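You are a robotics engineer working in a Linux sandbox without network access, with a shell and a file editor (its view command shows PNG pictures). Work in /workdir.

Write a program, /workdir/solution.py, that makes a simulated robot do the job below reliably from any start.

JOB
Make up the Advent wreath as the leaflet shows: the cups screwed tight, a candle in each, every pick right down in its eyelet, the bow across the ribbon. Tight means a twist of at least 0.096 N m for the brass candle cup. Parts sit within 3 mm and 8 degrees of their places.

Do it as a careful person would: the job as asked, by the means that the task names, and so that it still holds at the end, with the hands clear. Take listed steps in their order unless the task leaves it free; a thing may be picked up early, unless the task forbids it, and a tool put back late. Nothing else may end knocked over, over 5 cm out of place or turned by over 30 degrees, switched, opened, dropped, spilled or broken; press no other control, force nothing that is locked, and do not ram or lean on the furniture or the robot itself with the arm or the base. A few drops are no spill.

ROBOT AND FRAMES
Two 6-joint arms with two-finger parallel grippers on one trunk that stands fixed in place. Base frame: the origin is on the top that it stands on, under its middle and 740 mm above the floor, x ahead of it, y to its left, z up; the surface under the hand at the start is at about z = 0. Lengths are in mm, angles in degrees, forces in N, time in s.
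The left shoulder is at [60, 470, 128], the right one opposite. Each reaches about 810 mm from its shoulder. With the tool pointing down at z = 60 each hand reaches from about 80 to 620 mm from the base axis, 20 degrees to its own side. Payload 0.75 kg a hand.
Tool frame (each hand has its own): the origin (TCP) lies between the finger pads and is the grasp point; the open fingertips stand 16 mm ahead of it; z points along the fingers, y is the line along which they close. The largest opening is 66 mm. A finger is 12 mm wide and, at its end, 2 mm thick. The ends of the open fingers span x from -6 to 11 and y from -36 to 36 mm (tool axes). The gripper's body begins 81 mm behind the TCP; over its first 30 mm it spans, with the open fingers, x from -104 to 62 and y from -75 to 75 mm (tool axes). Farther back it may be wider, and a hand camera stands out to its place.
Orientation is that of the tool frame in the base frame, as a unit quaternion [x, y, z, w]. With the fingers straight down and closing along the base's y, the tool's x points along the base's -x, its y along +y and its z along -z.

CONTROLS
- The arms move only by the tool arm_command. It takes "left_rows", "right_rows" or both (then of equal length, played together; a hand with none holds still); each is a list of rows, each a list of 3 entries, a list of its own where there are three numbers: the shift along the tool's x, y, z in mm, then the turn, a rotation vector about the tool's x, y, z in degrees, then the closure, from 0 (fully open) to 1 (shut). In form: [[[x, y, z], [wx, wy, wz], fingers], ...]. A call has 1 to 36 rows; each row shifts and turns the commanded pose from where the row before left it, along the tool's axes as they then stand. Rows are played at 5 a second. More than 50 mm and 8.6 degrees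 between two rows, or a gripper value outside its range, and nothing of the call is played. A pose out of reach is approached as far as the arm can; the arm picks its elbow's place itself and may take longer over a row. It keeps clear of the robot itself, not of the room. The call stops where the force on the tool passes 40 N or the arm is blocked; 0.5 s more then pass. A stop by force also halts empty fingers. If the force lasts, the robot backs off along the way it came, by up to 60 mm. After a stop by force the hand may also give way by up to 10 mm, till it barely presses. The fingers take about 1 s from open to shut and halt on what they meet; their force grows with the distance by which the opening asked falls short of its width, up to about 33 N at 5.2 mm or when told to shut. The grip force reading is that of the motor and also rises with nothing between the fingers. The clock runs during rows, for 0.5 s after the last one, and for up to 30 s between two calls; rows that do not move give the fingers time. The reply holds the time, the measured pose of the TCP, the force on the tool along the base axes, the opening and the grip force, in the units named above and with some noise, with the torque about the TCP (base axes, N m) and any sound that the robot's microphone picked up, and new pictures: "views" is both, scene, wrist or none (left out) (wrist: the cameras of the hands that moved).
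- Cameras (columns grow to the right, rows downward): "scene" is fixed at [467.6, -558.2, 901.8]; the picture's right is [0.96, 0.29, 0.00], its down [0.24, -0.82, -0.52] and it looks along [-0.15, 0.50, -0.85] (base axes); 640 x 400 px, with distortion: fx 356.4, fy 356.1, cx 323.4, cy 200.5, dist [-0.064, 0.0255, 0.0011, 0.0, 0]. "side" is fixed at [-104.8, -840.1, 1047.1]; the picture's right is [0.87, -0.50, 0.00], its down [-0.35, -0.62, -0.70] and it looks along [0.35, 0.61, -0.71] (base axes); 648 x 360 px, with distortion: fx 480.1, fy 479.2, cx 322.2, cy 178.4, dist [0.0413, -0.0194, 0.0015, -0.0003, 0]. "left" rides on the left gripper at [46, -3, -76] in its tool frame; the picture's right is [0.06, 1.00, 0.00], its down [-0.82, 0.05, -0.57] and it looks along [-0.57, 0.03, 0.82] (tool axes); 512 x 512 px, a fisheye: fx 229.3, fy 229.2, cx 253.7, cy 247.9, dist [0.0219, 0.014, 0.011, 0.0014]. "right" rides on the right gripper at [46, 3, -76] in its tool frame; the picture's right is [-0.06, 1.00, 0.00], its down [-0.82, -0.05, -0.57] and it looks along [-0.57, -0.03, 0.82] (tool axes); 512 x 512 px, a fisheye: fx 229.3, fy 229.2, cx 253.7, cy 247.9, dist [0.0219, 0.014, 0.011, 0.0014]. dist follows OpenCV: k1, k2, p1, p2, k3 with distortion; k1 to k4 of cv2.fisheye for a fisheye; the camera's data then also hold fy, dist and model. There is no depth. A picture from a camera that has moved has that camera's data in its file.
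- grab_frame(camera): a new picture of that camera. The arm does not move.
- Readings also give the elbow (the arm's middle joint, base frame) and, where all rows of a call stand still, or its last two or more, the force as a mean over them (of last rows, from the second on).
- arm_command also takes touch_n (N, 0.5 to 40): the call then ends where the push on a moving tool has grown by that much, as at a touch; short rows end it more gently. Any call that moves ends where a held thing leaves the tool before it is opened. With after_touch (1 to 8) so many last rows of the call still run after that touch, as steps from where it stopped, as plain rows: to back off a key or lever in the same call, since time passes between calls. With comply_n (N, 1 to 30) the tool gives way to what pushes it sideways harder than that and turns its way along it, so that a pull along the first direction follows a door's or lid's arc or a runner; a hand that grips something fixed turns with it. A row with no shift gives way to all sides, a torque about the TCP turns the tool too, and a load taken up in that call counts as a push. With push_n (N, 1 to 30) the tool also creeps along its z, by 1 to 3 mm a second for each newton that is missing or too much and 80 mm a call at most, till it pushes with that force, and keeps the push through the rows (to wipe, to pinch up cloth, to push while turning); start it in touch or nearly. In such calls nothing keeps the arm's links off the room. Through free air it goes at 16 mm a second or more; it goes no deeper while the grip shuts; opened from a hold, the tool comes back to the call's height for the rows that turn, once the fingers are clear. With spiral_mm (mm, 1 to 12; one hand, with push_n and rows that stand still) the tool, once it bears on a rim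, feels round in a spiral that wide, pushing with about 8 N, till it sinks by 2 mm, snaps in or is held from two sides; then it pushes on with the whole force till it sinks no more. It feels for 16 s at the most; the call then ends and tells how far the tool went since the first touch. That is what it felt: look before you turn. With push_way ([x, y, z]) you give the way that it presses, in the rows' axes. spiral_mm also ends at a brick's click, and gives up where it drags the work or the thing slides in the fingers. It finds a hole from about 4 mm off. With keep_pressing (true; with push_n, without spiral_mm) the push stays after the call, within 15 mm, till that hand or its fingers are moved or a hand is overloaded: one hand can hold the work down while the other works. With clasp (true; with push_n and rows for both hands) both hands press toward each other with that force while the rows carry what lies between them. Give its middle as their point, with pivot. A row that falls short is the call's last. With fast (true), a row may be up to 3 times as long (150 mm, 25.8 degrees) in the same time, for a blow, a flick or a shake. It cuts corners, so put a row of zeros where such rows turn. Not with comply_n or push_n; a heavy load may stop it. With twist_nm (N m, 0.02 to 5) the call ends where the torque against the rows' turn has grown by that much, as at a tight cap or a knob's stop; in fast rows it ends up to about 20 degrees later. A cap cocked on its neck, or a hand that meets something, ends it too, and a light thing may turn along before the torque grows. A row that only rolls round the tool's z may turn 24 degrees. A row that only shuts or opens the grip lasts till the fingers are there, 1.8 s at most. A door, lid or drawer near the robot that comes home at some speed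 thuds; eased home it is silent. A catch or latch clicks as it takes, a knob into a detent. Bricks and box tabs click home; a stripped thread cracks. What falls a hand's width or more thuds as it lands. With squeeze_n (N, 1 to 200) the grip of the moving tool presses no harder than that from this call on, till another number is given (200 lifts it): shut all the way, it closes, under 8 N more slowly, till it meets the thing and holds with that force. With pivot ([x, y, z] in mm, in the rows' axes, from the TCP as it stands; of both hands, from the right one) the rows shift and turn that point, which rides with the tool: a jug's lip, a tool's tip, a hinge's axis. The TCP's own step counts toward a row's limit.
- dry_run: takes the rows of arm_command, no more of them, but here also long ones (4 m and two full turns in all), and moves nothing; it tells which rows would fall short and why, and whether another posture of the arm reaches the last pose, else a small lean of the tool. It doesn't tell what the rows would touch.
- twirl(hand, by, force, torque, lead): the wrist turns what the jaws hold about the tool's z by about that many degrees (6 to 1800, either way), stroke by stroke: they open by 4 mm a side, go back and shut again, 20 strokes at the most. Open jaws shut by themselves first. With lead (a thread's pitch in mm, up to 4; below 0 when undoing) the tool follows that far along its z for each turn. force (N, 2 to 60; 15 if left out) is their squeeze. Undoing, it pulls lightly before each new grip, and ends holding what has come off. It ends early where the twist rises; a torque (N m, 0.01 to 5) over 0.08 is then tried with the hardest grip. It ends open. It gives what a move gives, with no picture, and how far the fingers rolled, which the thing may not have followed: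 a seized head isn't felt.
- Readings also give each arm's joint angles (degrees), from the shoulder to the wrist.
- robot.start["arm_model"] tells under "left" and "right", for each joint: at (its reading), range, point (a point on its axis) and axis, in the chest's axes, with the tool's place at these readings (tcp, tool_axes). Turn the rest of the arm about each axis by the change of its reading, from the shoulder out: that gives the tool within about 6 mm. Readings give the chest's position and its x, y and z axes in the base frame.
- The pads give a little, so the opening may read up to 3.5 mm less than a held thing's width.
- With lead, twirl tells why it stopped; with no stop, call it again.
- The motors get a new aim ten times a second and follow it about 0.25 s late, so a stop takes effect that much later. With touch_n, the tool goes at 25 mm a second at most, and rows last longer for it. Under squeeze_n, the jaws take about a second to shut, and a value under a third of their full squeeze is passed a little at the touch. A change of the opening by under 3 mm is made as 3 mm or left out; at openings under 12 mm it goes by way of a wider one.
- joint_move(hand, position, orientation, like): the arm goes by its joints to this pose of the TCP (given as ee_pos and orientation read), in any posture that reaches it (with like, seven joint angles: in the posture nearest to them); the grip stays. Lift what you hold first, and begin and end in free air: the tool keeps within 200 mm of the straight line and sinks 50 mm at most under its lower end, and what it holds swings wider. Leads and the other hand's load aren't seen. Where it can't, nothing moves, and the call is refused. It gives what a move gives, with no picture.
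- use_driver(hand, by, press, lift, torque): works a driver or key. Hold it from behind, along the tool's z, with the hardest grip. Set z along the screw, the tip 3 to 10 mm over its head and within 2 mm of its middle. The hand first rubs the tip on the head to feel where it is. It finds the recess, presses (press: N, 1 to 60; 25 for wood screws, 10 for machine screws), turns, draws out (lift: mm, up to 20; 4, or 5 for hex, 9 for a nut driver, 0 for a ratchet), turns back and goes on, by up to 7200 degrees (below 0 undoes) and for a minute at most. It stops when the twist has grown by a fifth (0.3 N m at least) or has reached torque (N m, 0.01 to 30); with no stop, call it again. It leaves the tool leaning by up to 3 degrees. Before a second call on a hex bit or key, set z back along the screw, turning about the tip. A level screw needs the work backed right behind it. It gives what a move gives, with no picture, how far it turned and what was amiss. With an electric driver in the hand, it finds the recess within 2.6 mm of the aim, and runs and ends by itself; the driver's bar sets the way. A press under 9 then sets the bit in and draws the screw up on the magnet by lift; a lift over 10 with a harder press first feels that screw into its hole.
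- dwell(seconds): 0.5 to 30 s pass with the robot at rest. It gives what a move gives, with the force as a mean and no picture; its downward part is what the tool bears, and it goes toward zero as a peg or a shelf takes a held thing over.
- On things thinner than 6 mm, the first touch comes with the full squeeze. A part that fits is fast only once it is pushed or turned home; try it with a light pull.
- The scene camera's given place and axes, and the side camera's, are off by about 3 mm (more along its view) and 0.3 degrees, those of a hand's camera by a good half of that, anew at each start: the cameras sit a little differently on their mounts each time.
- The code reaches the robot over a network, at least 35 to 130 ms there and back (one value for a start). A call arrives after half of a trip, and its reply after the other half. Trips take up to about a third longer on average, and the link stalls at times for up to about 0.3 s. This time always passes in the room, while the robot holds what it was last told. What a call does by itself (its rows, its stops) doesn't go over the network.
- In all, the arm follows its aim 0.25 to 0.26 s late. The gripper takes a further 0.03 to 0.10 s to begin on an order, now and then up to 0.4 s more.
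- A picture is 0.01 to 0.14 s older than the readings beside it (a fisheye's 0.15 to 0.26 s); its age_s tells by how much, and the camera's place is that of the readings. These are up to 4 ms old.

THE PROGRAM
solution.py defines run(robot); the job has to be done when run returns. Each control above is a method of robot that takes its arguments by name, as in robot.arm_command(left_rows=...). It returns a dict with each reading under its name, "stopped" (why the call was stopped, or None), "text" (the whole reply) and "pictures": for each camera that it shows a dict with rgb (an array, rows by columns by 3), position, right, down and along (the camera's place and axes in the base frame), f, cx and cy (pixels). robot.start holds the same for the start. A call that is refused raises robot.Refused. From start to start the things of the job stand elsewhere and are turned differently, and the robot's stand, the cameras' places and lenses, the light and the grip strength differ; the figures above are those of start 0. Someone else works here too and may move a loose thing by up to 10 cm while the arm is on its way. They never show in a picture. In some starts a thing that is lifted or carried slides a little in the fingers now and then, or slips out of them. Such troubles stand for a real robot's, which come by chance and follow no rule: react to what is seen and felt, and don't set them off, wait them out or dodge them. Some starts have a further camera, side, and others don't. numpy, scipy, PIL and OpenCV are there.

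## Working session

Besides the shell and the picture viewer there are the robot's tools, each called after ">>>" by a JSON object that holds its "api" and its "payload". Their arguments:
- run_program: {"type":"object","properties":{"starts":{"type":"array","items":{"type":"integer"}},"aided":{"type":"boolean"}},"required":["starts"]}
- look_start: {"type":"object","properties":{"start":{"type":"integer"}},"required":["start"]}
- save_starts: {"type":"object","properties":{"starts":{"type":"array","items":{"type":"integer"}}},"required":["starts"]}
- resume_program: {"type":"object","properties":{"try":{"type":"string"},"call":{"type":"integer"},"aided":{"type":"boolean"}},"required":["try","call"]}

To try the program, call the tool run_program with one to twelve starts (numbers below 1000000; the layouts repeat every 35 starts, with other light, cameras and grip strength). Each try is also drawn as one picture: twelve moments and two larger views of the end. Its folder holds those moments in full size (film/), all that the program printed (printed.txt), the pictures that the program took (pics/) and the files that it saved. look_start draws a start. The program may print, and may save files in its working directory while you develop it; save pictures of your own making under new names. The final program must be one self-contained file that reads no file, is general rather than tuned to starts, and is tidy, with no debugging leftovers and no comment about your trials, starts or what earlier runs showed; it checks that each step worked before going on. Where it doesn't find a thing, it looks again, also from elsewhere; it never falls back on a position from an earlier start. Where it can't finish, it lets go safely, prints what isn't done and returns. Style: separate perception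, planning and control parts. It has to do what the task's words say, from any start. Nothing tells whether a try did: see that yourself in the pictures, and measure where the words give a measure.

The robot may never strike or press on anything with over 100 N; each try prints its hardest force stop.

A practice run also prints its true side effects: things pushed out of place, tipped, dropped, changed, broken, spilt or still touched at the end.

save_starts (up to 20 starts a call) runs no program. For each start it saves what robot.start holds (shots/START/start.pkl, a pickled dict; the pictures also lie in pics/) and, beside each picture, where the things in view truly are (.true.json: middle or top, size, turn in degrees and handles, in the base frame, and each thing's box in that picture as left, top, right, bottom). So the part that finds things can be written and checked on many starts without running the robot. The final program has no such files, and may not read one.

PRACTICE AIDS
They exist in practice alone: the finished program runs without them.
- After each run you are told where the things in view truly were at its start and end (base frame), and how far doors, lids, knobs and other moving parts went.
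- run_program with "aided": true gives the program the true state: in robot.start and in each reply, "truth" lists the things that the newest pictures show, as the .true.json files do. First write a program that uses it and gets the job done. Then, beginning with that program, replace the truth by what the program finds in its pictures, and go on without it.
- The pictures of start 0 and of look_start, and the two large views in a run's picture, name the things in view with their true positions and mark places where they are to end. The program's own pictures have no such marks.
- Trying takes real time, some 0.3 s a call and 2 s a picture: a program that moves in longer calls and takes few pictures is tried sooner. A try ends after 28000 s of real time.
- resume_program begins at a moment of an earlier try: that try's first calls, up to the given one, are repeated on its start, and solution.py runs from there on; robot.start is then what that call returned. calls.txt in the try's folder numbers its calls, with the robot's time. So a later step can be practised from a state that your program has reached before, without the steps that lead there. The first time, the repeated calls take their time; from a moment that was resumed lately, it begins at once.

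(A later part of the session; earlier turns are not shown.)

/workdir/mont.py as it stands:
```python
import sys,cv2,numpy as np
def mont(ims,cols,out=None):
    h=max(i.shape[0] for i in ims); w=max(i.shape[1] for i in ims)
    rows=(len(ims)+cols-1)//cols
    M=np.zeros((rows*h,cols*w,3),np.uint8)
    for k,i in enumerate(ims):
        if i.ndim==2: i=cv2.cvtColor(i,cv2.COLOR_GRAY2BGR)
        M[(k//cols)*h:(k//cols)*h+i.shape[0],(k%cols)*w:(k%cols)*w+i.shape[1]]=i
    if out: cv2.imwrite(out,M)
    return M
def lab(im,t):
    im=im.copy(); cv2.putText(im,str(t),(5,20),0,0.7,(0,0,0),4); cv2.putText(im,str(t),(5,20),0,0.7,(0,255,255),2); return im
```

```bash
cd /workdir && ls && wc -l src/*.py && cat build.py && cat e13.py && cat simall.sh
```

```text
__pycache__
a1.py
a2.py
a3.py
a4.py
a5.py
a6.py
build.py
cache
cal.pkl
data.py
dev.py
devhooks.py
e1.py
e10.py
e11.py
e12.py
e13.py
e2.py
e3.py
e4.py
e5.py
e6.py
e7.py
e8.py
e9.py
ed.py
ex.py
ex2.py
fv.py
kin.py
lg.sh
lib.py
lv.py
mkh.py
mont.py
ortho.py
pics
pk.py
pk2.py
pk3.py
pk4.py
pk5.py
plot.py
pv.py
ringfit.py
runs
rv.py
shots
sim.py
simall.sh
smoke.py
solution.py
src
src_ctx4
src_ctx5
src_ctx6
start0
sysid.py
t1.py
t10.py
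t11.py
t12.py
t13.py
t14.py
t15.py
t16.py
t17.py
t18.py
t19.py
t2.py
t20.py
t21.py
t22.py
t23.py
t24.py
t25.py
t26.py
t27.py
t28.py
t29.py
t3.py
t30.py
t31.py
t32.py
t32b.py
t33.py
t34.py
t35.py
t36.py
t37.py
t38.py
t39.py
t4.py
t40.py
t41.py
t5.py
t6.py
t7.py
t8.py
t9.py
tab.py
th.py
tid.py
tw.py
tw2.py
up.py
v
    15 src/p00_head.py
   213 src/p10_geometry.py
    77 src/p20_model.py
   252 src/p30_view.py
   296 src/p40_parts.py
   381 src/p50_plan.py
   246 src/p60_control.py
   249 src/p70_cell.py
   298 src/p80_job.py
  2027 total
import glob,sys
def source(): return ''.join(open(f).read() for f in sorted(glob.glob('/workdir/src/p*.py')))
if __name__=='__main__':
    s=source()
    if len(sys.argv)>1:   # experiment: library + dev hooks + experiment file
        s+='\n'+open('/workdir/devhooks.py').read()+'\n'+open(sys.argv[1]).read()
    open('/workdir/solution.py','w').write(s.rstrip()+'\n')
    compile(s,'solution.py','exec')
_print=print
def print(*a,**k):
    if k or not str(a[0]).startswith('Setback'): _print(*a,**k)
_run=run
def run(robot):
    try: _run(robot)
    except Exception as e: log('EXC',traceback.format_exc()[-900:]); print('CRASH',repr(e)[:200])
(timeout 570 python sim.py "range(0,18)" $1 > v/s1.txt 2>&1 &  timeout 570 python sim.py "range(18,35)" $1 > v/s2.txt 2>&1; wait); cat v/s1.txt v/s2.txt | cut -c1-230
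```

```bash
cd /workdir && cat sim.py && cat devhooks.py && cat lib.py
```

```text
# offline check of planning with ideal motion and perception: sim.py starts [lying]
import lib
from lib import *
import traceback
np.set_printoptions(precision=0,suppress=True,linewidth=200)
NM={'bra':CUP,'pin':CONE,'gol':GOLD_BAUBLE,'red':RED_BAUBLE,'sti':BOW,'adv':CANDLE}
HALF={CUP:16,CONE:31,GOLD_BAUBLE:25.5,RED_BAUBLE:25.5,BOW:18,CANDLE:50}
REST={CUP:(54,108,180,0),CONE:(88,68),GOLD_BAUBLE:(70,),RED_BAUBLE:(70,),BOW:(34,54,90,180),CANDLE:(90,)}
Hand.DEAD_BAND=Hand.DEAD_BAND*1e-3; Hand.DEAD_BAND_PER_LOAD=Hand.DEAD_BAND*0; Hand.STIFFNESS=Hand.STIFFNESS*1e6
S=dict(t=0,turn=0,notes=[],flips=0)
def setq(h,a): h.aim=h.reading=np.array(a); h.torques=h.kin.weight_torques(h.reading)
def command(h,aims,**o):
    rows=h._rows(aims); S['t']+=.6+.2*len(rows); a=h.pose; setq(h,rows[-1][0])
    if h.closure==1 and not h.held: S['turn']+=norm(difference(a,h.pose)[3:]); h.twist=.3 if S['turn']>19 else .05
    if h.closure<1: h.opening=66*(1-h.closure)
Hand.command=command; Hand._learn=lambda *a:0
def jm(h,a): S['flips']+=norm(a-h.aim)>.1; S['t']+=3; setq(h,a)
Hand._joint_move=jm
Hand.look=lambda h:(command(h,[h.aim]),h.robot.start['pictures'][h.name])[1]
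def close(job,h,g,k): h.closure=1; h.opening=g.width-1; S['t']+=2
Job.close=close
lib.measure=lambda k,v,g,*a:Part(k,g); lib.measure_held=lambda v,h:(h,True)
def examine(c,p): assert len(c.look_round(p.middle))==3; return p
Cell.examine=examine; Cell.sight_seat=lambda c,v,k,s:c.rim(k,s); Cell.sight_cup=lambda c,v,s,r:Part(CUP,shifted(c.seated(CUP,s).pose,r*UP))
Cell.survey=lambda c:0; Cell.locate_ring=lambda c,h:0
def feel(job,h,tool,n): h.touch_down(tool,h.held.tip,SEAT_DEPTH[h.held.kind]-3); S['turn']=0; S['t']+=10; return True
Job.feel_in=feel
def log(*a):
    if a[0] in('grasp','screw','handover to','TROUBLE'):
        t=' '.join('%.0f'%x if isinstance(x,float) else str(x) for x in a)
        if VERB or a[0] in('handover to','TROUBLE') or a[0]=='screw' and a[5]<90 or a[0]=='grasp' and float(a[2][5:])>9: S['notes'].append(S['step']+' '+t)
lib.log=log; lib.print=lambda *a:0
class R: pass
def world(s,lying,seed=0):
    rng=np.random.default_rng(s+100*seed); r=R(); r.start=pickle.load(open(f'shots/{s}/start.pkl','rb')); job=Job(r); c=job.cell; A={}
    for f in glob.glob(f'/workdir/shots/{s}/pics/*.true.json'):
        for t in json.load(open(f))['things']: A[(t['name'],tuple(t['centre']))]=t
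    t=[t for t in A.values() if t['name']=='fir ring'][0]; c.ring=np.r_[t['centre'][:2],(t['yaw']-90)*DEG]; c.room=Room(c.ring,[h.kin.shoulder for h in c.hands]); laid=set()
    for t in sorted(A.values(),key=lambda t:t['foot_top_z'][0]):
        if t['name']=='fir ring': continue
        k=NM[t['name'][:3]]; p=np.array(t['centre']); tilt=t['tilt']; yaw=t['yaw']*DEG; near=np.hypot(c.room.x-p[0],c.room.y-p[1]); g=0 if t['foot_top_z'][0]<6 else 12
        if k is CANDLE or k is not CUP and t['foot_top_z'][0]>13: c.room.ground[near<30]=32; g=t['foot_top_z'][0]
        elif g==0: c.room.ground[near<70]=0
        if lying and k not in laid:
            laid.add(k); tilt=rng.choice(REST[k]); yaw=rng.uniform(0,7); g=12
            for _ in range(999):
                p=np.r_[rng.uniform(170,470),rng.uniform(0,330)*np.sign(p[1]),30]
                if min(norm((p-o['centre'])[:2])-(110 if o['name']=='fir ring' else 0) for o in A.values())>65+30*(k is CANDLE) and all(norm(p-o.middle)>90 for o in c.loose): break
        if tilt>9: yaw=rng.uniform(0,7)
        Rm=turn(UP*yaw)@turn((X if abs(tilt-34)>3 else Y)*tilt*DEG); pose=frame(p+Rm[:,2]*(-k.tip[2]-HALF[k]),Rm); pose[2,3]+=g-place(pose,k.corners)[:,2].min(); c.loose.append(Part(k,pose))
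    for h in c.hands: setq(h,h.rest_posture)
    return job
VERB=0
_route=Planner.route
def route(p,goal):
    try: return _route(p,goal)
    except Trouble:
        f=[x.name for x in traceback.extract_stack()[-4:-1]]
        S['notes'].append(f"{f} {p.hand.q/DEG} {p.hand.pose[:3,3]} {[round(p.clearance(q)) for q in [p.hand.q]+p._raised(p.hand.q)]} -> {goal/DEG} {p.kin.forward(goal)[:3,3]} {[round(p.clearance(q)) for q in [goal]+p._raised(goal)]}"); raise
Planner.route=route
if __name__=='__main__':
    VERB='v' in sys.argv
    for s in eval(sys.argv[1]):
        S.update(t=0,notes=[],flips=0); t0=time.time(); job=world(s,'lying' in sys.argv); ok='ok'
        for k,seat in job.to_do:
            S['step']=k.name[:4]+str(seat)
            try: job.do_step(k,seat)
            except Trouble as e:
                ok='FAIL'
                for h in job.cell.hands: h.held=None; h.grip(66); setq(h,h.rest_posture)
        print(s,ok,'sim %.0f cpu %.0f flips %d'%(S['t'],time.time()-t0,S['flips']),*['\n    '+n for n in dict.fromkeys(S['notes'])],flush=True)
import sys,pickle,time,os,traceback; sys.path.insert(0,'/workdir')
from dev import Rec
np.set_printoptions(precision=1,suppress=True,linewidth=250)
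REC=[None]; LAST=[None]
def log(*a):
    r=REC[0]
    with open('dev.txt','a') as f: print('%d %.0f'%(r.n,r.last['time_s']) if r else '',*a,file=f)
def state(h,tag=''):
    log('  ',tag,h.name[0],h.pose[:3,3],'F',h.force,'op',h.opening,h.reply[h.name+'_grasp_force'],h.reply['stopped'] or '')
def keep(view):
    r=REC[0]; view.n=r.n; view.truth=getattr(r,'truth',None)
    with open('views.pkl','ab') as f: pickle.dump((r.n,view.pose,view.kin.errors,view.reading,view.opening),f)
def show(view,part,tag,rim=None):
    kind,pose=part.kind,part.pose
    w=Window(view,pose[:3,3] if rim is None else (pose[:3,3]+rim)/2,kind.size+4,(kind.size+4)/120); im=w.cut(np.ascontiguousarray(view.rgb[...,::-1])); im=np.uint8(255*(np.clip(im,0,255)/255)**.7)
    im[w.seen<.5]=im[w.seen<.5]*.7+[40,0,0]
    d=w.draw(kind,pose)
    for k,col in((0,(255,255,0)),(1,(0,255,255))):
        for c in cv2.findContours(np.uint8(d[...,k]>.5),cv2.RETR_LIST,cv2.CHAIN_APPROX_NONE)[0]:
            c=c[::3,0]; im[c[:,1],c[:,0]]=col
    if rim is not None:
        c=(rim+np.array([level(a)*3.5 for a in np.arange(12)*np.pi/6])-w.eye)@w.rotation; c=np.int32(c[:,:2]*w.focal/c[:,2:]+w.cells/2).clip(0,w.cells-1); im[c[:,1],c[:,0]]=(255,0,255)
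    cv2.putText(im,'%d %s'%(view.n,tag),(3,14),0,.5,(0,255,255),1)
    os.makedirs('fit',exist_ok=True); cv2.imwrite('fit/%04d_%s.jpg'%(view.n,tag),im)
    with open('fits.pkl','ab') as f: pickle.dump((view.n,tag,kind.name,pose,rim),f)
    if rim is None and LAST[0] is not part: LAST[0]=part; log('  ',tag,kind.name,part.middle,'T%.0f q%.2f'%(part.tilt/DEG,part.quality))
def tr(cell,view,kind,p):
    T=view.truth or []
    ring=[t for t in T if t['name']=='fir ring']
    T=[t for t in T if kind.name in t['name'] and ('cup' in t['name'])==(kind is CUP)]
    if T:
        t=min(T,key=lambda t:norm(np.array(t['centre'])[:2]-p[:2])); log('   TRUE',t['name'],t['centre'],'yaw',t['yaw'],'tilt',t['tilt'],t['foot_top_z'],[(r['centre'],r['yaw']) for r in ring])
def recorded(robot):
    REC[0]=Rec(robot); return REC[0]
def cached_start(cell,robot):
    """calibration and first survey, cached by start"""
    st=robot.start
    key='/workdir/cache/c%d_%d_%d.pkl'%(st['pictures']['left']['rgb'].astype(int).sum()//100000,st['left_ee_pos'][0],st['right_ee_pos'][1])
    if os.path.exists(key):
        cell.ring,cell.hands[0].kin.errors,cell.hands[1].kin.errors,ground,loose=pickle.load(open(key,'rb'))
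        cell.room=Room(cell.ring,[h.kin.shoulder for h in cell.hands]); cell.room.ground=ground; cell.loose=[Part(KINDS[k],p,q) for k,p,q in loose]
        for h in cell.hands: h.renew_aim(); h.go([h.rest_posture])
    else:
        cell.calibrate(); cell.survey()
        pickle.dump((cell.ring,cell.hands[0].kin.errors,cell.hands[1].kin.errors,cell.room.ground,[(KINDS.index(p.kind),p.pose,p.quality) for p in cell.loose]),open(key,'wb'))
import glob
log=keep=show=state=tr=lambda *a,**k:None
for _f in sorted(glob.glob('/workdir/src/p*.py')): exec(compile(open(_f).read(),_f,'exec'))
from dev import load
from mont import mont,lab
import pickle,json,sys,time
```

```bash
cd /workdir && cat src/p00_head.py src/p20_model.py src/p60_control.py
```

```text
"""Make up the Advent wreath: cups, pine cones, gold baubles, red baubles, bow, candles.

Lengths are in mm, angles in radians, poses are 4 x 4 matrices in the base frame.
"""
import copy
import functools
import heapq
import itertools

import cv2
import numpy as np
from scipy.optimize import least_squares
from scipy.spatial.distance import cdist
from scipy.spatial.transform import Rotation


# ======================================================================================
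# What the leaflet and the parts look like
# ======================================================================================

MAT_Z = 12.0
RACK_Z = 32.0
RING_Z = 45.0
RING_RADIUS = 95.0
# Bearings from the ribbon: four discs with a stud each, then seven eyelets.
SEAT_ANGLES = np.array([45, 135, 225, 315, 0, 75, 105, 165, 195, 255, 285]) * DEG
STUDS = (0, 1, 2, 3)
RIBBON_EYELET = 4


def seat_points(ring):
    """The seats' middles for a ring given as x, y and the ribbon's bearing."""
    angles = SEAT_ANGLES + ring[2]
    return np.column_stack([ring[0] + RING_RADIUS * np.cos(angles), ring[1] + RING_RADIUS * np.sin(angles),
                            np.full(len(angles), RING_Z)])


def lathe(*profile):
    """Corners of a round body, from pairs of radius and height."""
    return np.array([radius * level(k * np.pi / 12) + z * UP for radius, z in profile for k in range(24)])


def box(x, y, z):
    return np.array(list(itertools.product(x, y, z)), float)


def bow_loops():
    """The strips of the bow's two loops."""
    course = [(5, 3.5, 25.5), (17, 8, 21), (26, 11.5, 18.5), (32, 12.7, 21), (34, 13, 27)]
    course += [(x, y, 54 - z) for x, y, z in course[-2::-1]]
    return [np.array([(side * x, edge * y, z) for x, y, z in pair for edge in (1, -1)], float)
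            for pair in itertools.pairwise(course) for side in (1, -1)]


class Kind:
    """A kind of part as convex pieces. Its origin is the middle of its body, its z axis points up."""

    def __init__(self, name, colour, middle, body, stem=(), trim=(), round_body=True):
        self.name, self.colour, self.round = name, colour, round_body
        self.tip = np.array([0.0, 0.0, -middle])
        pieces = [*body, *trim, *stem]
        paints = [(255, 0)] * len(body) + [(0, 0)] * len(trim) + [(0, 255)] * len(stem)
        self.corners = np.concatenate(pieces) + self.tip
        ends = np.cumsum([0] + [len(piece) for piece in pieces])
        self.pieces = [(slice(a, b), paint) for (a, b), paint in zip(itertools.pairwise(ends), paints)]
        self.has_stem = len(stem) > 0
        self.spins = [0.0] if round_body else np.arange(6) * np.pi / 6
        self.size = float(np.linalg.norm(self.corners, axis=1).max())


STEM = [lathe((2.4, 0), (3, 1), (3, 19))]
BALL = lathe(*[(15.05 * np.sin(a), 36 - 15.05 * np.cos(a)) for a in np.arange(0.5, 12) * np.pi / 12])
CAP = lathe((5.5, 18), (5.5, 22))
CUP = Kind("cup", "gold", 16, [lathe((12, 0), (12, 2.5), (7, 3.5)), lathe((7, 3), (7, 8)), lathe((8, 8), (21, 12), (21, 13.3)),
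                               lathe((12.7, 11), (12.7, 30)), lathe((12.7, 29), (14, 31), (14, 32))])
CONE = Kind("pine cone", "brown", 38, [lathe((6, 18), (11.5, 25), (14.3, 34), (13.5, 43), (8.5, 54), (2, 62))], STEM)
GOLD_BAUBLE = Kind("gold bauble", "gold", 36, [BALL, CAP], STEM)
RED_BAUBLE = Kind("red bauble", "red", 36, [BALL], STEM, trim=[CAP])
BOW = Kind("bow", "red", 27, [np.r_[box((-6, 6), (-5, 5), (18, 36)), box((-6, 6), (-7.5, 7.5), (20.5, 33.5))], *bow_loops()],
           STEM, round_body=False)
CANDLE = Kind("candle", "red", 50, [lathe(*[(11, z) for z in range(0, 91, 18)], (3, 98))])
KINDS = [CUP, CONE, GOLD_BAUBLE, RED_BAUBLE, BOW, CANDLE]
BAUBLES = (GOLD_BAUBLE, RED_BAUBLE)
# The leaflet's steps in their order, with the seats that each fills.
STEPS = {CUP: STUDS, CONE: (6, 9), GOLD_BAUBLE: (7, 8), RED_BAUBLE: (5, 10), BOW: (RIBBON_EYELET,), CANDLE: STUDS}
# The height of a seat's rim, and how far the tip sinks below it.
SEAT_RIM = {CUP: 51.0, CONE: 42.5, GOLD_BAUBLE: 42.5, RED_BAUBLE: 42.5, BOW: 42.5, CANDLE: 75.5}
SEAT_DEPTH = {CUP: 7.0, CONE: 16.5, GOLD_BAUBLE: 16.5, RED_BAUBLE: 16.5, BOW: 16.5, CANDLE: 18.5}

# A finger and its foot as convex bodies in the tool frame, with y counted from half the opening.
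FINGER = [np.array([(8.2, 0, 16), (8.2, 2.4, 16), (-2, 0, 16), (-24, 6, -58), (22, 19, -42)]),
          np.array([(27, 5, -47), (28, 27, -47), (30, 28, -64), (24, 32, -70), (-24, 6, -58), (-24, 30, -75)])]
# ======================================================================================
# Control
# ======================================================================================

class Trouble(Exception):
    """A step did not work."""


class Hand:
    """Moves one arm through true poses, making up for its encoder errors and its joints' friction.

    A joint only follows once its command leads by the width of a dead band. That width and the
    command's bias are tracked for each joint and are added to every row.
    """

    OPEN = 66.0
    STIFFNESS = np.array([43.0, 330.0, 300.0, 45.0, 45.0, 35.0])  # N m per radian
    DEAD_BAND = np.array([0.31, 0.26, 0.53, 0.13, 0.13, 0.3]) * DEG
    LEAST_STEP = np.array([0.05, 0.05, 0.06, 0.15, 0.1, 0.3]) * DEG
    DEAD_BAND_PER_LOAD = np.array([0, 0.07, 0, 0, 0, 0]) * DEG

    def __init__(self, robot, name):
        self.robot, self.name = robot, name
        self.kin = Kinematics(robot.start, name)
        self.closure = 0.0
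        self.held = None
        side = np.sign(self.kin.shoulder[1])
        self.rest_posture = self.kin.solve(frame((290, 380 * side, 230), axes(-UP, (-1, 0.4 * side, 0))))
        self.read(robot.start)
        self.lead = np.column_stack([np.zeros(6), self.DEAD_BAND])
        self.lead_spread = np.tile(np.diag([0.3 * DEG, 0.06 * DEG]) ** 2, (6, 1, 1))
        self.lose_aim()

    def read(self, reply):
        angles = np.radians(reply[self.name + "_joint angles"])[Kinematics.JOINTS]
        gap = np.array(reply[self.name + "_ee_pos"]) - self.kin.forward(angles)[:3, 3]
        angles[:3] += np.clip(np.linalg.lstsq(self.kin.jacobian(angles)[:3, :3], gap, rcond=0.05)[0], -0.05 * DEG, 0.05 * DEG)
        self.reading = angles
        self.torques = self.kin.weight_torques(angles)
        self.opening = reply[self.name + "_opening"]
        self.force = np.array(reply.get(self.name + "_mean force", reply[self.name + "_force"]))
        along = Rotation.from_quat(reply[self.name + "_orientation"]).apply(UP)
        self.twist = -float(along @ reply[self.name + "_ft_torque"])
        self.reply = reply

    @property
    def q(self):
        return self.reading + self.kin.joint_errors(self.torques)

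    @property
    def pose(self):
        return self.kin.forward(self.q)

    @property
    def balls(self):
        return hand_balls(self.opening, self.held)

    @property
    def load(self):
        """The held part in the base frame."""
        return Part(self.held.kind, self.pose @ self.held.pose)

    def _rows(self, aims):
        """Rows that lead the commanded pose through these joint angles."""
        rows, last, before = [], self.kin.forward(self.aim), self.aim
        for aim in aims:
            whole = difference(last, self.kin.forward(aim))
            parts = int(max(norm(whole[:3]) / 46, norm(whole[3:]) / (8.2 * DEG))) + 1
            for k in range(1, parts + 1):
                angles = before + (aim - before) * k / parts
                pose = self.kin.forward(angles)
                step = inverse(last) @ pose
                rows.append((angles, [step[:3, 3].tolist(), (turn_vector(step[:3, :3]) / DEG).tolist(), self.closure]))
                last = pose
            before = aim
        return rows

    def _call(self, control, **arguments):
        try:
            self.read(control(**arguments))
        except self.robot.Refused as refusal:
            raise Trouble(f"the {self.name} arm refuses to move: {refusal}") from refusal
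        if self.reply["stopped"]:
            self.lose_aim()
            raise Trouble(f"the {self.name} arm {self.reply['stopped']}")

    def command(self, aims, **options):
        """Play the aims."""
        rows = self._rows(aims)
        for first in range(0, len(rows), 36):
            batch = rows[first:first + 36]
            self._call(self.robot.arm_command, **{self.name + "_rows": [row for _, row in batch]}, **options)
            self.aim = batch[-1][0]

    def lose_aim(self):
        """Take up the command again from the readings, after a call that has changed it."""
        self.aim = self.reading - self.torques / self.STIFFNESS
        self.heading = np.zeros(6)
        self.lead[:, 0] = 0
        self.lead_spread[:, 0, :] = self.lead_spread[:, :, 0] = 0
        self.lead_spread[:, 0, 0] = (0.5 * DEG) ** 2

    def renew_aim(self):
        """In free air: set the command to a known pose where the hand is."""
        self.lose_aim()
        self._joint_move(self.aim)

    def _joint_move(self, aim):
        pose = self.kin.forward(aim)
        self._call(self.robot.joint_move, hand=self.name, position=pose[:3, 3].tolist(), like=np.insert(aim / DEG, 2, 0).tolist(),
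                   orientation=Rotation.from_matrix(pose[:3, :3]).as_quat().tolist())
        self.aim = aim

    def _lead(self, torques):
        """How far the command must lead the joints, under their weight and in their present heading."""
        width = self.lead[:, 1] + self.DEAD_BAND_PER_LOAD * np.abs(torques)
        return self.lead[:, 0] - torques / self.STIFFNESS + self.heading * width

    def aims(self, path, push=0.0):
        """Commands that lead through a list of true joint angles, bearing down with the push in N."""
        aims, last = [], self.reading
        self.heading = np.sign(np.linalg.solve(self.kin.jacobian(last), (0, 0, -push, 0, 0, 0))) * (0, 1, 1, 0, 1, 0)
        for q in path:
            torques = self.kin.weight_torques(q)
            target = q - self.kin.joint_errors(torques)
            moving = np.abs(target - last) > self.LEAST_STEP
            self.heading, last = np.where(moving, np.sign(target - last), self.heading), np.where(moving, target, last)
            aims.append(last + self._lead(torques) + self._give(q, push))
        return aims

    def _give(self, q, push):
        """How far the joints give when the hand bears down with that force."""
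        return -push * self.kin.jacobian(q)[2] / 1000 / self.STIFFNESS if push else 0

    def follow(self, path, free=True, rest=1):
        """Go through a list of true joint angles. In free air the leads are measured."""
        start, aims = self.reading, self.aims(path)
        self.command(aims + aims[-1:] * rest)
        if free:
            self._learn(start)

    def shift(self, shift, step=8.0, free=True):
        self.follow(self.line(shifted(self.pose, shift), step), free)

    def go(self, postures):
        """Go from posture to posture, straight in joint space. Rows cannot lead through a straight wrist."""
        path, last = [], self.q
        whole = [q for start, end in itertools.pairwise([last, *postures]) for q in self.arc(start, end)]
        for q in [q for q in whole[:-1] if abs(q[4]) > 10 * DEG] + whole[-1:]:
            if last[4] * q[4] < 0 or min(abs(last[4]), abs(q[4])) < 10 * DEG:
                if path:
                    self.follow(path, free=False, rest=0)
                torques = self.kin.weight_torques(q)
                self.heading, path = np.sign(q - last), []
                self._joint_move(q - self.kin.joint_errors(torques) + self._lead(torques))
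            else:
                path.append(q)
            last = q
        self.follow(path or [last], rest=2)

    def _learn(self, start):
        travel = min(norm(self.reading - start), 1.0)
        surprises = self.aim - self.reading - self._lead(self.torques)
        for j, surprise in enumerate(surprises):
            spread = self.lead_spread[j]
            spread += np.diag([0.12 * DEG, 0.004 * DEG]) ** 2 + np.diag([0.15 * DEG, 0.02 * DEG]) ** 2 * travel
            h = np.array([1.0, self.heading[j]])
            if abs(self.reading[j] - start[j]) > 0.07 * DEG and self.heading[j] or surprise * self.heading[j] > 0:
                gain = spread @ h / (h @ spread @ h + (0.05 * DEG) ** 2)
                self.lead[j] += gain * surprise
                self.lead[j, 1] = np.clip(self.lead[j, 1], 0.5 * self.DEAD_BAND[j], 2 * self.DEAD_BAND[j])
                spread -= np.outer(gain, h @ spread)

    def posture(self, pose, near=None):
        q = self.kin.solve(pose, near)
        if q is None:
            raise Trouble(f"the {self.name} arm cannot reach that far")
        return q

    def through(self, poses):
        """Joint angles for tool poses that follow closely on the present one."""
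        path = [self.q]
        for pose in poses:
            path.append(self.posture(pose, path[-1]))
        return path[1:]

    def line(self, goal, step=25.0):
        """Joint angles along a straight line to the goal."""
        start = self.pose
        whole = difference(start, goal)
        count = int(max(norm(whole[:3]) / step, norm(whole[3:]) / (7 * DEG))) + 1
        return self.through([nudged(start, whole * k / count) for k in range(1, count + 1)])

    def arc(self, start, goal, step=35.0):
        """Joint angles along a straight line in joint space."""
        length = sum(norm(a[:3, 3] - b[:3, 3]) for a, b in itertools.pairwise(
            [self.kin.forward(start + (goal - start) * k / 4) for k in range(5)]))
        count = int(max(length / step, np.abs(goal - start).max() / (7 * DEG))) + 1
        return [start + (goal - start) * k / count for k in range(1, count + 1)]

    def touch_down(self, goal, point, beyond):
        """Lower a point of the tool frame through its place at the goal, till it meets something or is that far beyond.

        In these short shifts each joint keeps turning one way, so that its friction stays as it is
        and a small rise of the force shows.
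        Returns where the point passed that place or ended above it, and its height at the end.
        """
        aim = place(goal, point)
        outward = level(bearing(aim - self.kin.shoulder))
        ways = np.array([outward, cross(UP, outward), UP])
        for start in ((0, 8, 24), (0, 3.5, 15)):
            self.follow(self.line(shifted(goal, start @ ways), 4))
        gaps, forces = [ways @ (place(self.pose, point) - aim)], []
        while gaps[-1][2] > -beyond and len(gaps) < 40:
            out, aside, height = gaps[-1]
            drop = 1.5 if -3 < height < 4 else 2.5 if abs(height) < 8 else 4.0
            mending = (np.clip(-0.7 * out, -0.3 * drop, 0.3 * drop), min(-0.7 * aside, 0)) if height > 0.5 else (0, 0)
            self.command([self.aim + np.linalg.solve(self.kin.jacobian(self.aim), np.r_[(*mending, -drop) @ ways, 0, 0, 0])])
            gaps.append(ways @ (place(self.pose, point) - aim))
            forces.append(self.force[2])
            push = forces[-1] - np.mean(forces[:-1][:5] or forces)
            if push > (2.3 if -4 < gaps[-1][2] < 4 else 3.5) + max(height - gaps[-1][2] - 0.4, 0) * 2:
                break
        passed = next(gap for gap in gaps if gap[2] < max(gaps[-1][2], -0.5) + 1)
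        log('     down', *gaps[1:])  # dev
        return aim + passed @ ways, aim[2] + gaps[-1][2]

    def press(self, force):
        """Bear down harder by that force, on what the hand has touched down on."""
        self.command([self.aim + self._give(self.q, force * k / 3) for k in (1, 2, 3, 3)])

    def look(self):
        """Stand still and return the hand camera's picture."""
        self.command([self.aim], views="wrist")
        return self.reply["pictures"][self.name]

    def grip(self, opening, rows=1, **options):
        self.closure = float(np.clip(1 - opening / self.OPEN, 0, 1))
        self.command([self.aim] * rows, **options)
        return self.opening

    def let_go(self, opening):
        """Take the strain off the joints, then open."""
        self.follow([self.q], free=False)
        self.held = None
        self.grip(opening, rows=2)
```

```bash
cd /workdir && cat src/p70_cell.py
```

```text
class Cell:
    """The two hands and what their cameras have shown of the ring and the parts."""

    def __init__(self, robot):
        self.robot = robot
        self.hands = [Hand(robot, "left"), Hand(robot, "right")]
        self.balance = {hand.name: white_balance(robot.start["pictures"][hand.name]["rgb"]) for hand in self.hands}
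        self.ring = self.room = None
        self.sightings = []
        self.surveys = 0
        self.loose = []
        self.mounted = []  # pairs of kind and seat

    def other(self, hand):
        return self.hands[hand is self.hands[0]]

    def nearest_hands(self, point):
        return sorted(self.hands, key=lambda hand: norm(point - hand.kin.shoulder))

    def view(self, hand, picture=None):
        picture = picture or hand.look()
        view = View(hand.kin, picture, hand.reading, hand.opening, self.balance[hand.name])
        if hand.held:
            view.hide(hand.load)
        keep(view)  # dev
        return view

    def view_of(self, hand, point):
        """A view in which the parts in front of the point count as hiding it."""
        view = self.view(hand)
        for part in self.parts():
            if norm(part.middle - view.pose[:3, 3]) < norm(point - view.pose[:3, 3]) - 28:
                view.hide(part)
        return view

    # ---- moving about ----

    def rim(self, kind, seat):
        return np.r_[seat_points(self.ring)[seat, :2], SEAT_RIM[kind]]

    def facing(self):
        """Bearing of the bow's long axis."""
        return self.ring[2] + np.pi / 2

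    def seated(self, kind, seat):
        """The part as it stands when it is right down in its seat."""
        return Part(kind, frame(self.rim(kind, seat) - UP * SEAT_DEPTH[kind] - kind.tip, turn(UP * self.facing())))

    def parts(self, without=None):
        """All known parts, but for a loose one or those on a seat."""
        loose = [part for part in self.loose if part is not without]
        return loose + [self.seated(kind, seat) for kind, seat in self.mounted if seat != without]

    def planner(self, hand, without=None):
        self.room.furnish(self.ring, self.parts(without))
        return Planner(self.room, hand, self.other(hand))

    def travel(self, hand, posture):
        hand.go(self.planner(hand).route(posture))

    def park(self, hand):
        if np.abs(hand.q - hand.rest_posture).max() > 5 * DEG:
            self.travel(hand, hand.rest_posture)

    # ---- the ring ----

    def _sight_ring(self, view, turns):
        score, ring, scale = match_ring(view, self.ring, [], 54, turns, np.arange(0.85, 1.16, 0.03))
        found = measure_seats(view, ring, [], scale) if score > 1.8 else {}
        if len(found) < 3:
            return
        self.ring[2] = self.ring[2] if self.sightings else ring[2]
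        self.sightings.append((view, found))
        self.ring, _ = calibrate(self.sightings, self.ring)
        self.sightings[-1] = (view, measure_seats(view, self.ring, []) or found)

    def calibrate(self):
        """Find the ring, and the arms' errors from looks at it in several postures."""
        views = [self.view(hand, self.robot.start["pictures"][hand.name]) for hand in self.hands]
        self.ring = np.r_[find_ring_middle(views), 0.0]
        for hand, view in zip(self.hands, views):
            hand.renew_aim()
            self._sight_ring(view, (np.arange(-12, 13, 2) if self.sightings else np.arange(0, 360, 2)) * DEG)
        self.hands[0].go([self.hands[0].rest_posture])
        for hand in self.hands[::-1]:
            outward = level(bearing(self.ring[:2] - hand.kin.shoulder[:2]))
            far = norm(self.ring[:2] - hand.kin.shoulder[:2])
            for back, z, pitch, lean, roll in ((10, 170, 0, 0, 0), (50, 125, 0, 0, 70), (10, 120, 35, 0, 0),
                                               (50, 125, 0, 0, -70), (40, 130, 10, 25, 0), (40, 130, 10, -25, 0)):
                spot = hand.kin.shoulder + outward * min(far - back, 545 + 200 * np.sin(pitch * DEG))
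                rotation = turn(outward * lean * DEG) @ turn(cross(outward, UP) * pitch * DEG) @ axes(-UP, -outward)
                hand.go([hand.posture(frame((*spot[:2], z), rotation @ turn(UP * roll * DEG)))])
                self._sight_ring(self.view(hand), np.arange(-8, 9, 2) * DEG)
            hand.go([hand.rest_posture])
        self.ring, misfit = calibrate(self.sightings, self.ring)
        log('misfit', misfit, self.ring)  # dev
        self.room = Room(self.ring, [hand.kin.shoulder for hand in self.hands])

    def view_from(self, hand, tool):
        self.travel(hand, hand.posture(tool))
        return self.view(hand)

    def locate_ring(self, hand):
        """Find the ring anew, wherever it has got to."""
        self.park(self.other(hand))
        outward = level(bearing(self.ring[:2] - hand.kin.shoulder[:2]))
        for slope, distance in ((32, 290), (42, 340)):
            rotation = axes(outward * np.tan(slope * DEG) - UP, -outward)
            eye = np.r_[self.ring[:2], RING_Z] - distance * rotation[:, 2]
            view = self.view_from(hand, frame(eye - rotation @ hand.kin.mount()[:3, 3], rotation))
            middle = find_ring_middle([view])
            if middle is not None:
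                score, ring, _ = match_ring(view, np.r_[middle, self.ring[2]], self.mounted, 18, np.arange(-180, 180, 2) * DEG)
                log('locate ring', score, ring / (1, 1, DEG), 'was', self.ring / (1, 1, DEG))  # dev
                if score > 1.5:
                    self.ring = ring
                    return
        raise Trouble("the ring is not to be seen")

    def sight_seat(self, view, kind, seat):
        """The rim of a seat as this view shows it, or None."""
        if kind is CANDLE:
            cup = self.sight_cup(view, seat, 0.0)
            return cup and cup.tip + UP * (SEAT_RIM[CANDLE] - SEAT_RIM[CUP] + SEAT_DEPTH[CUP])
        _, ring, _ = match_ring(view, self.ring, self.mounted, 12, np.arange(-4, 5, 2) * DEG)
        for guess in (self.ring, ring):
            found = measure_seats(view, guess, self.mounted)
            if seat in found:
                self.ring, rise = fit_ring(view, found, guess)
                log('   seat', seat, list(found), view.on_plane(found[seat], RING_Z + rise), 'ring', self.ring / (1, 1, DEG))  # dev
                return view.on_plane(found[seat], RING_Z + rise) + UP * (SEAT_RIM[kind] - RING_Z)
        log('   seat not found', list(found))  # dev
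        return None

    def sight_cup(self, view, seat, rise):
        """The cup that stands that much above its seat as this view shows it, or None. The ring's place follows it."""
        guess = shifted(self.seated(CUP, seat).pose, rise * UP)
        cup = measure(CUP, [view], guess, np.r_[10, 10, 0.4, np.full(3, 0.3 * DEG)], RING_Z + rise + 5)
        show(view, cup, 'cup')  # dev
        if cup.quality < 0.55:
            return None
        found = {**measure_seats(view, self.ring, self.mounted), seat: view.project(np.r_[cup.middle[:2], RING_Z])}
        self.ring, _ = fit_ring(view, found, self.ring)
        return cup

    # ---- the parts ----

    def survey(self):
        """Look over the table, each time from somewhere else, and note the loose parts."""
        views = []
        for hand in self.hands:
            self.park(self.other(hand))
            side = np.sign(hand.kin.shoulder[1])
            for radius, angle in ((250, -15), (370, -15), (490, -15), (490, -45), (490, -70), (370, -62), (250, -62)):
                outward = level(side * (angle + 9 * (self.surveys % 3)) * DEG)
                spot = hand.kin.shoulder + outward * (radius - 25 * (self.surveys % 2))
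                views.append(self.view_from(hand, frame((*spot[:2], 215), axes(-UP, -outward))))
        self.surveys += 1
        self.room.map_ground(views)
        self.loose = []
        for colour in ("red", "gold", "brown"):
            for spot in coloured_spots(views, colour, Room.MIDDLE, 560):
                near = views_of(views, spot, 3)
                if len(near) > 1 and self._is_new(spot):
                    part = identify(near, spot, colour)
                    if part and self._is_new(part.middle):
                        self.loose.append(part)
        log('survey', *[f'{p.kind.name[:4]} {p.middle.round()} T{p.tilt / DEG:.0f} q{p.quality:.2f};' for p in self.loose])  # dev

    def _is_new(self, point):
        """Whether something seen there is neither a known part nor belongs to the ring or the room."""
        for part in self.parts():
            if np.linalg.norm(place(part.pose, part.kind.corners) - point, axis=1).min() < 17:
                return False
        on_ring = abs(norm(point[:2] - self.ring[:2]) - RING_RADIUS) < 34 and point[2] < RING_Z + 5
        return not on_ring and self.room.fixed[self.room.cells(point)] == 0

    def look_round(self, point, without):
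        """Views from near by and from several sides, of the loose part or the seat at that point."""
        hand = self.nearest_hands(point)[0]
        self.park(self.other(hand))
        hand.grip(Hand.OPEN)
        surroundings = copy.copy(self.planner(hand, without).room)
        postures, views = self.planner(hand).viewpoints(point, 3, surroundings), []
        while postures:
            postures.sort(key=lambda q: -norm(q - hand.q))
            self.travel(hand, postures.pop())
            views.append(self.view_of(hand, point))
        return views

    def examine(self, part):
        """Look closely at a loose part; returns what it turns out to be, or None."""
        views, colour = self.look_round(part.middle, part), part.kind.colour
        self.loose.remove(part)
        there = len(views) > 1 and coloured_spots(views, colour, part.middle, 28)
        found = there and (identify(views, part.middle, colour) or identify(views, there[0], colour))
        if not found or not self._is_new(found.middle):
            log('examine: nothing')  # dev
            return None
        standing = found.tilt < 3 * DEG
        found = measure(found.kind, views, found.pose, UPRIGHT if standing else ANY_WAY, floor_of(found))
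        for view in views:  # dev
            show(view, found, 'examine')  # dev
        tr(self, views[0], found.kind, found.middle)  # dev
        if found.quality < 0.42:
            return None
        self.loose.append(found)
        return found

    def _surplus(self, kind):
        """How many more parts of that kind seem to be there than the wreath takes."""
        return sum(part.kind is kind for part in self.loose) + sum(other is kind for other, _ in self.mounted) - len(STEPS[kind])

    def find(self, kind):
        """A loose part of that kind, seen from near by."""
        for round_number in range(4):
            if round_number:
                self.survey()
            for part in sorted(self.loose, key=lambda part: (part.kind is not kind, norm(part.middle[:2] - self.ring[:2]))):
                mistaken = part.kind.colour == kind.colour and (self._surplus(part.kind) > 0 or round_number > 1)
                if part.kind is kind or mistaken and not (part.kind is CANDLE and part.tilt < 5 * DEG):
                    found = self.examine(part)
                    if found and found.kind is kind:
                        return found
                    if not found and not round_number and self._surplus(kind) < 0:
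                        break
        raise Trouble(f"no {kind.name} is to be seen")

    def is_seated(self, hand, kind, seat, rise=0.0):
        """Whether the part that the hand has just left stands in its seat.

        It is looked at from several sides if there is doubt, or if it would look much the same lying.
        """
        due, floor = shifted(self.seated(kind, seat).pose, rise * UP), SEAT_RIM[kind] + 2
        for closely in (True,) if kind.round and kind.has_stem else (False, True):
            views = self.look_round(due[:3, 3], seat) if closely else [self.view_of(hand, due[:3, 3])]
            part = measure(kind, views, due, np.r_[4, 4, 4, np.full(3, 4 * DEG)], floor)
            gap, ray = part.middle - due[:3, 3], unit(due[:3, 3] - views[0].pose[:3, 3])
            gap -= 0 if closely else 0.65 * ray * (gap @ ray)
            askew = 0 if kind.round else abs(wrap(2 * (bearing(part.pose[:3, 0]) - self.facing()))) / 2
            for view in views:  # dev
                show(view, part, 'done')  # dev
            log('   seated?', part.middle - due[:3, 3], gap, 'askew %.0f' % (askew / DEG), closely and lying_advantage(part, views, floor))  # dev
            tr(self, views[0], kind, due[:3, 3])  # dev
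            if part.quality > 0.4 and norm(gap) < 3 + 2.5 * closely and part.tilt < 10 * DEG and askew < 6 * DEG:
                return not closely or lying_advantage(part, views, floor) < 1.12
        return False
```

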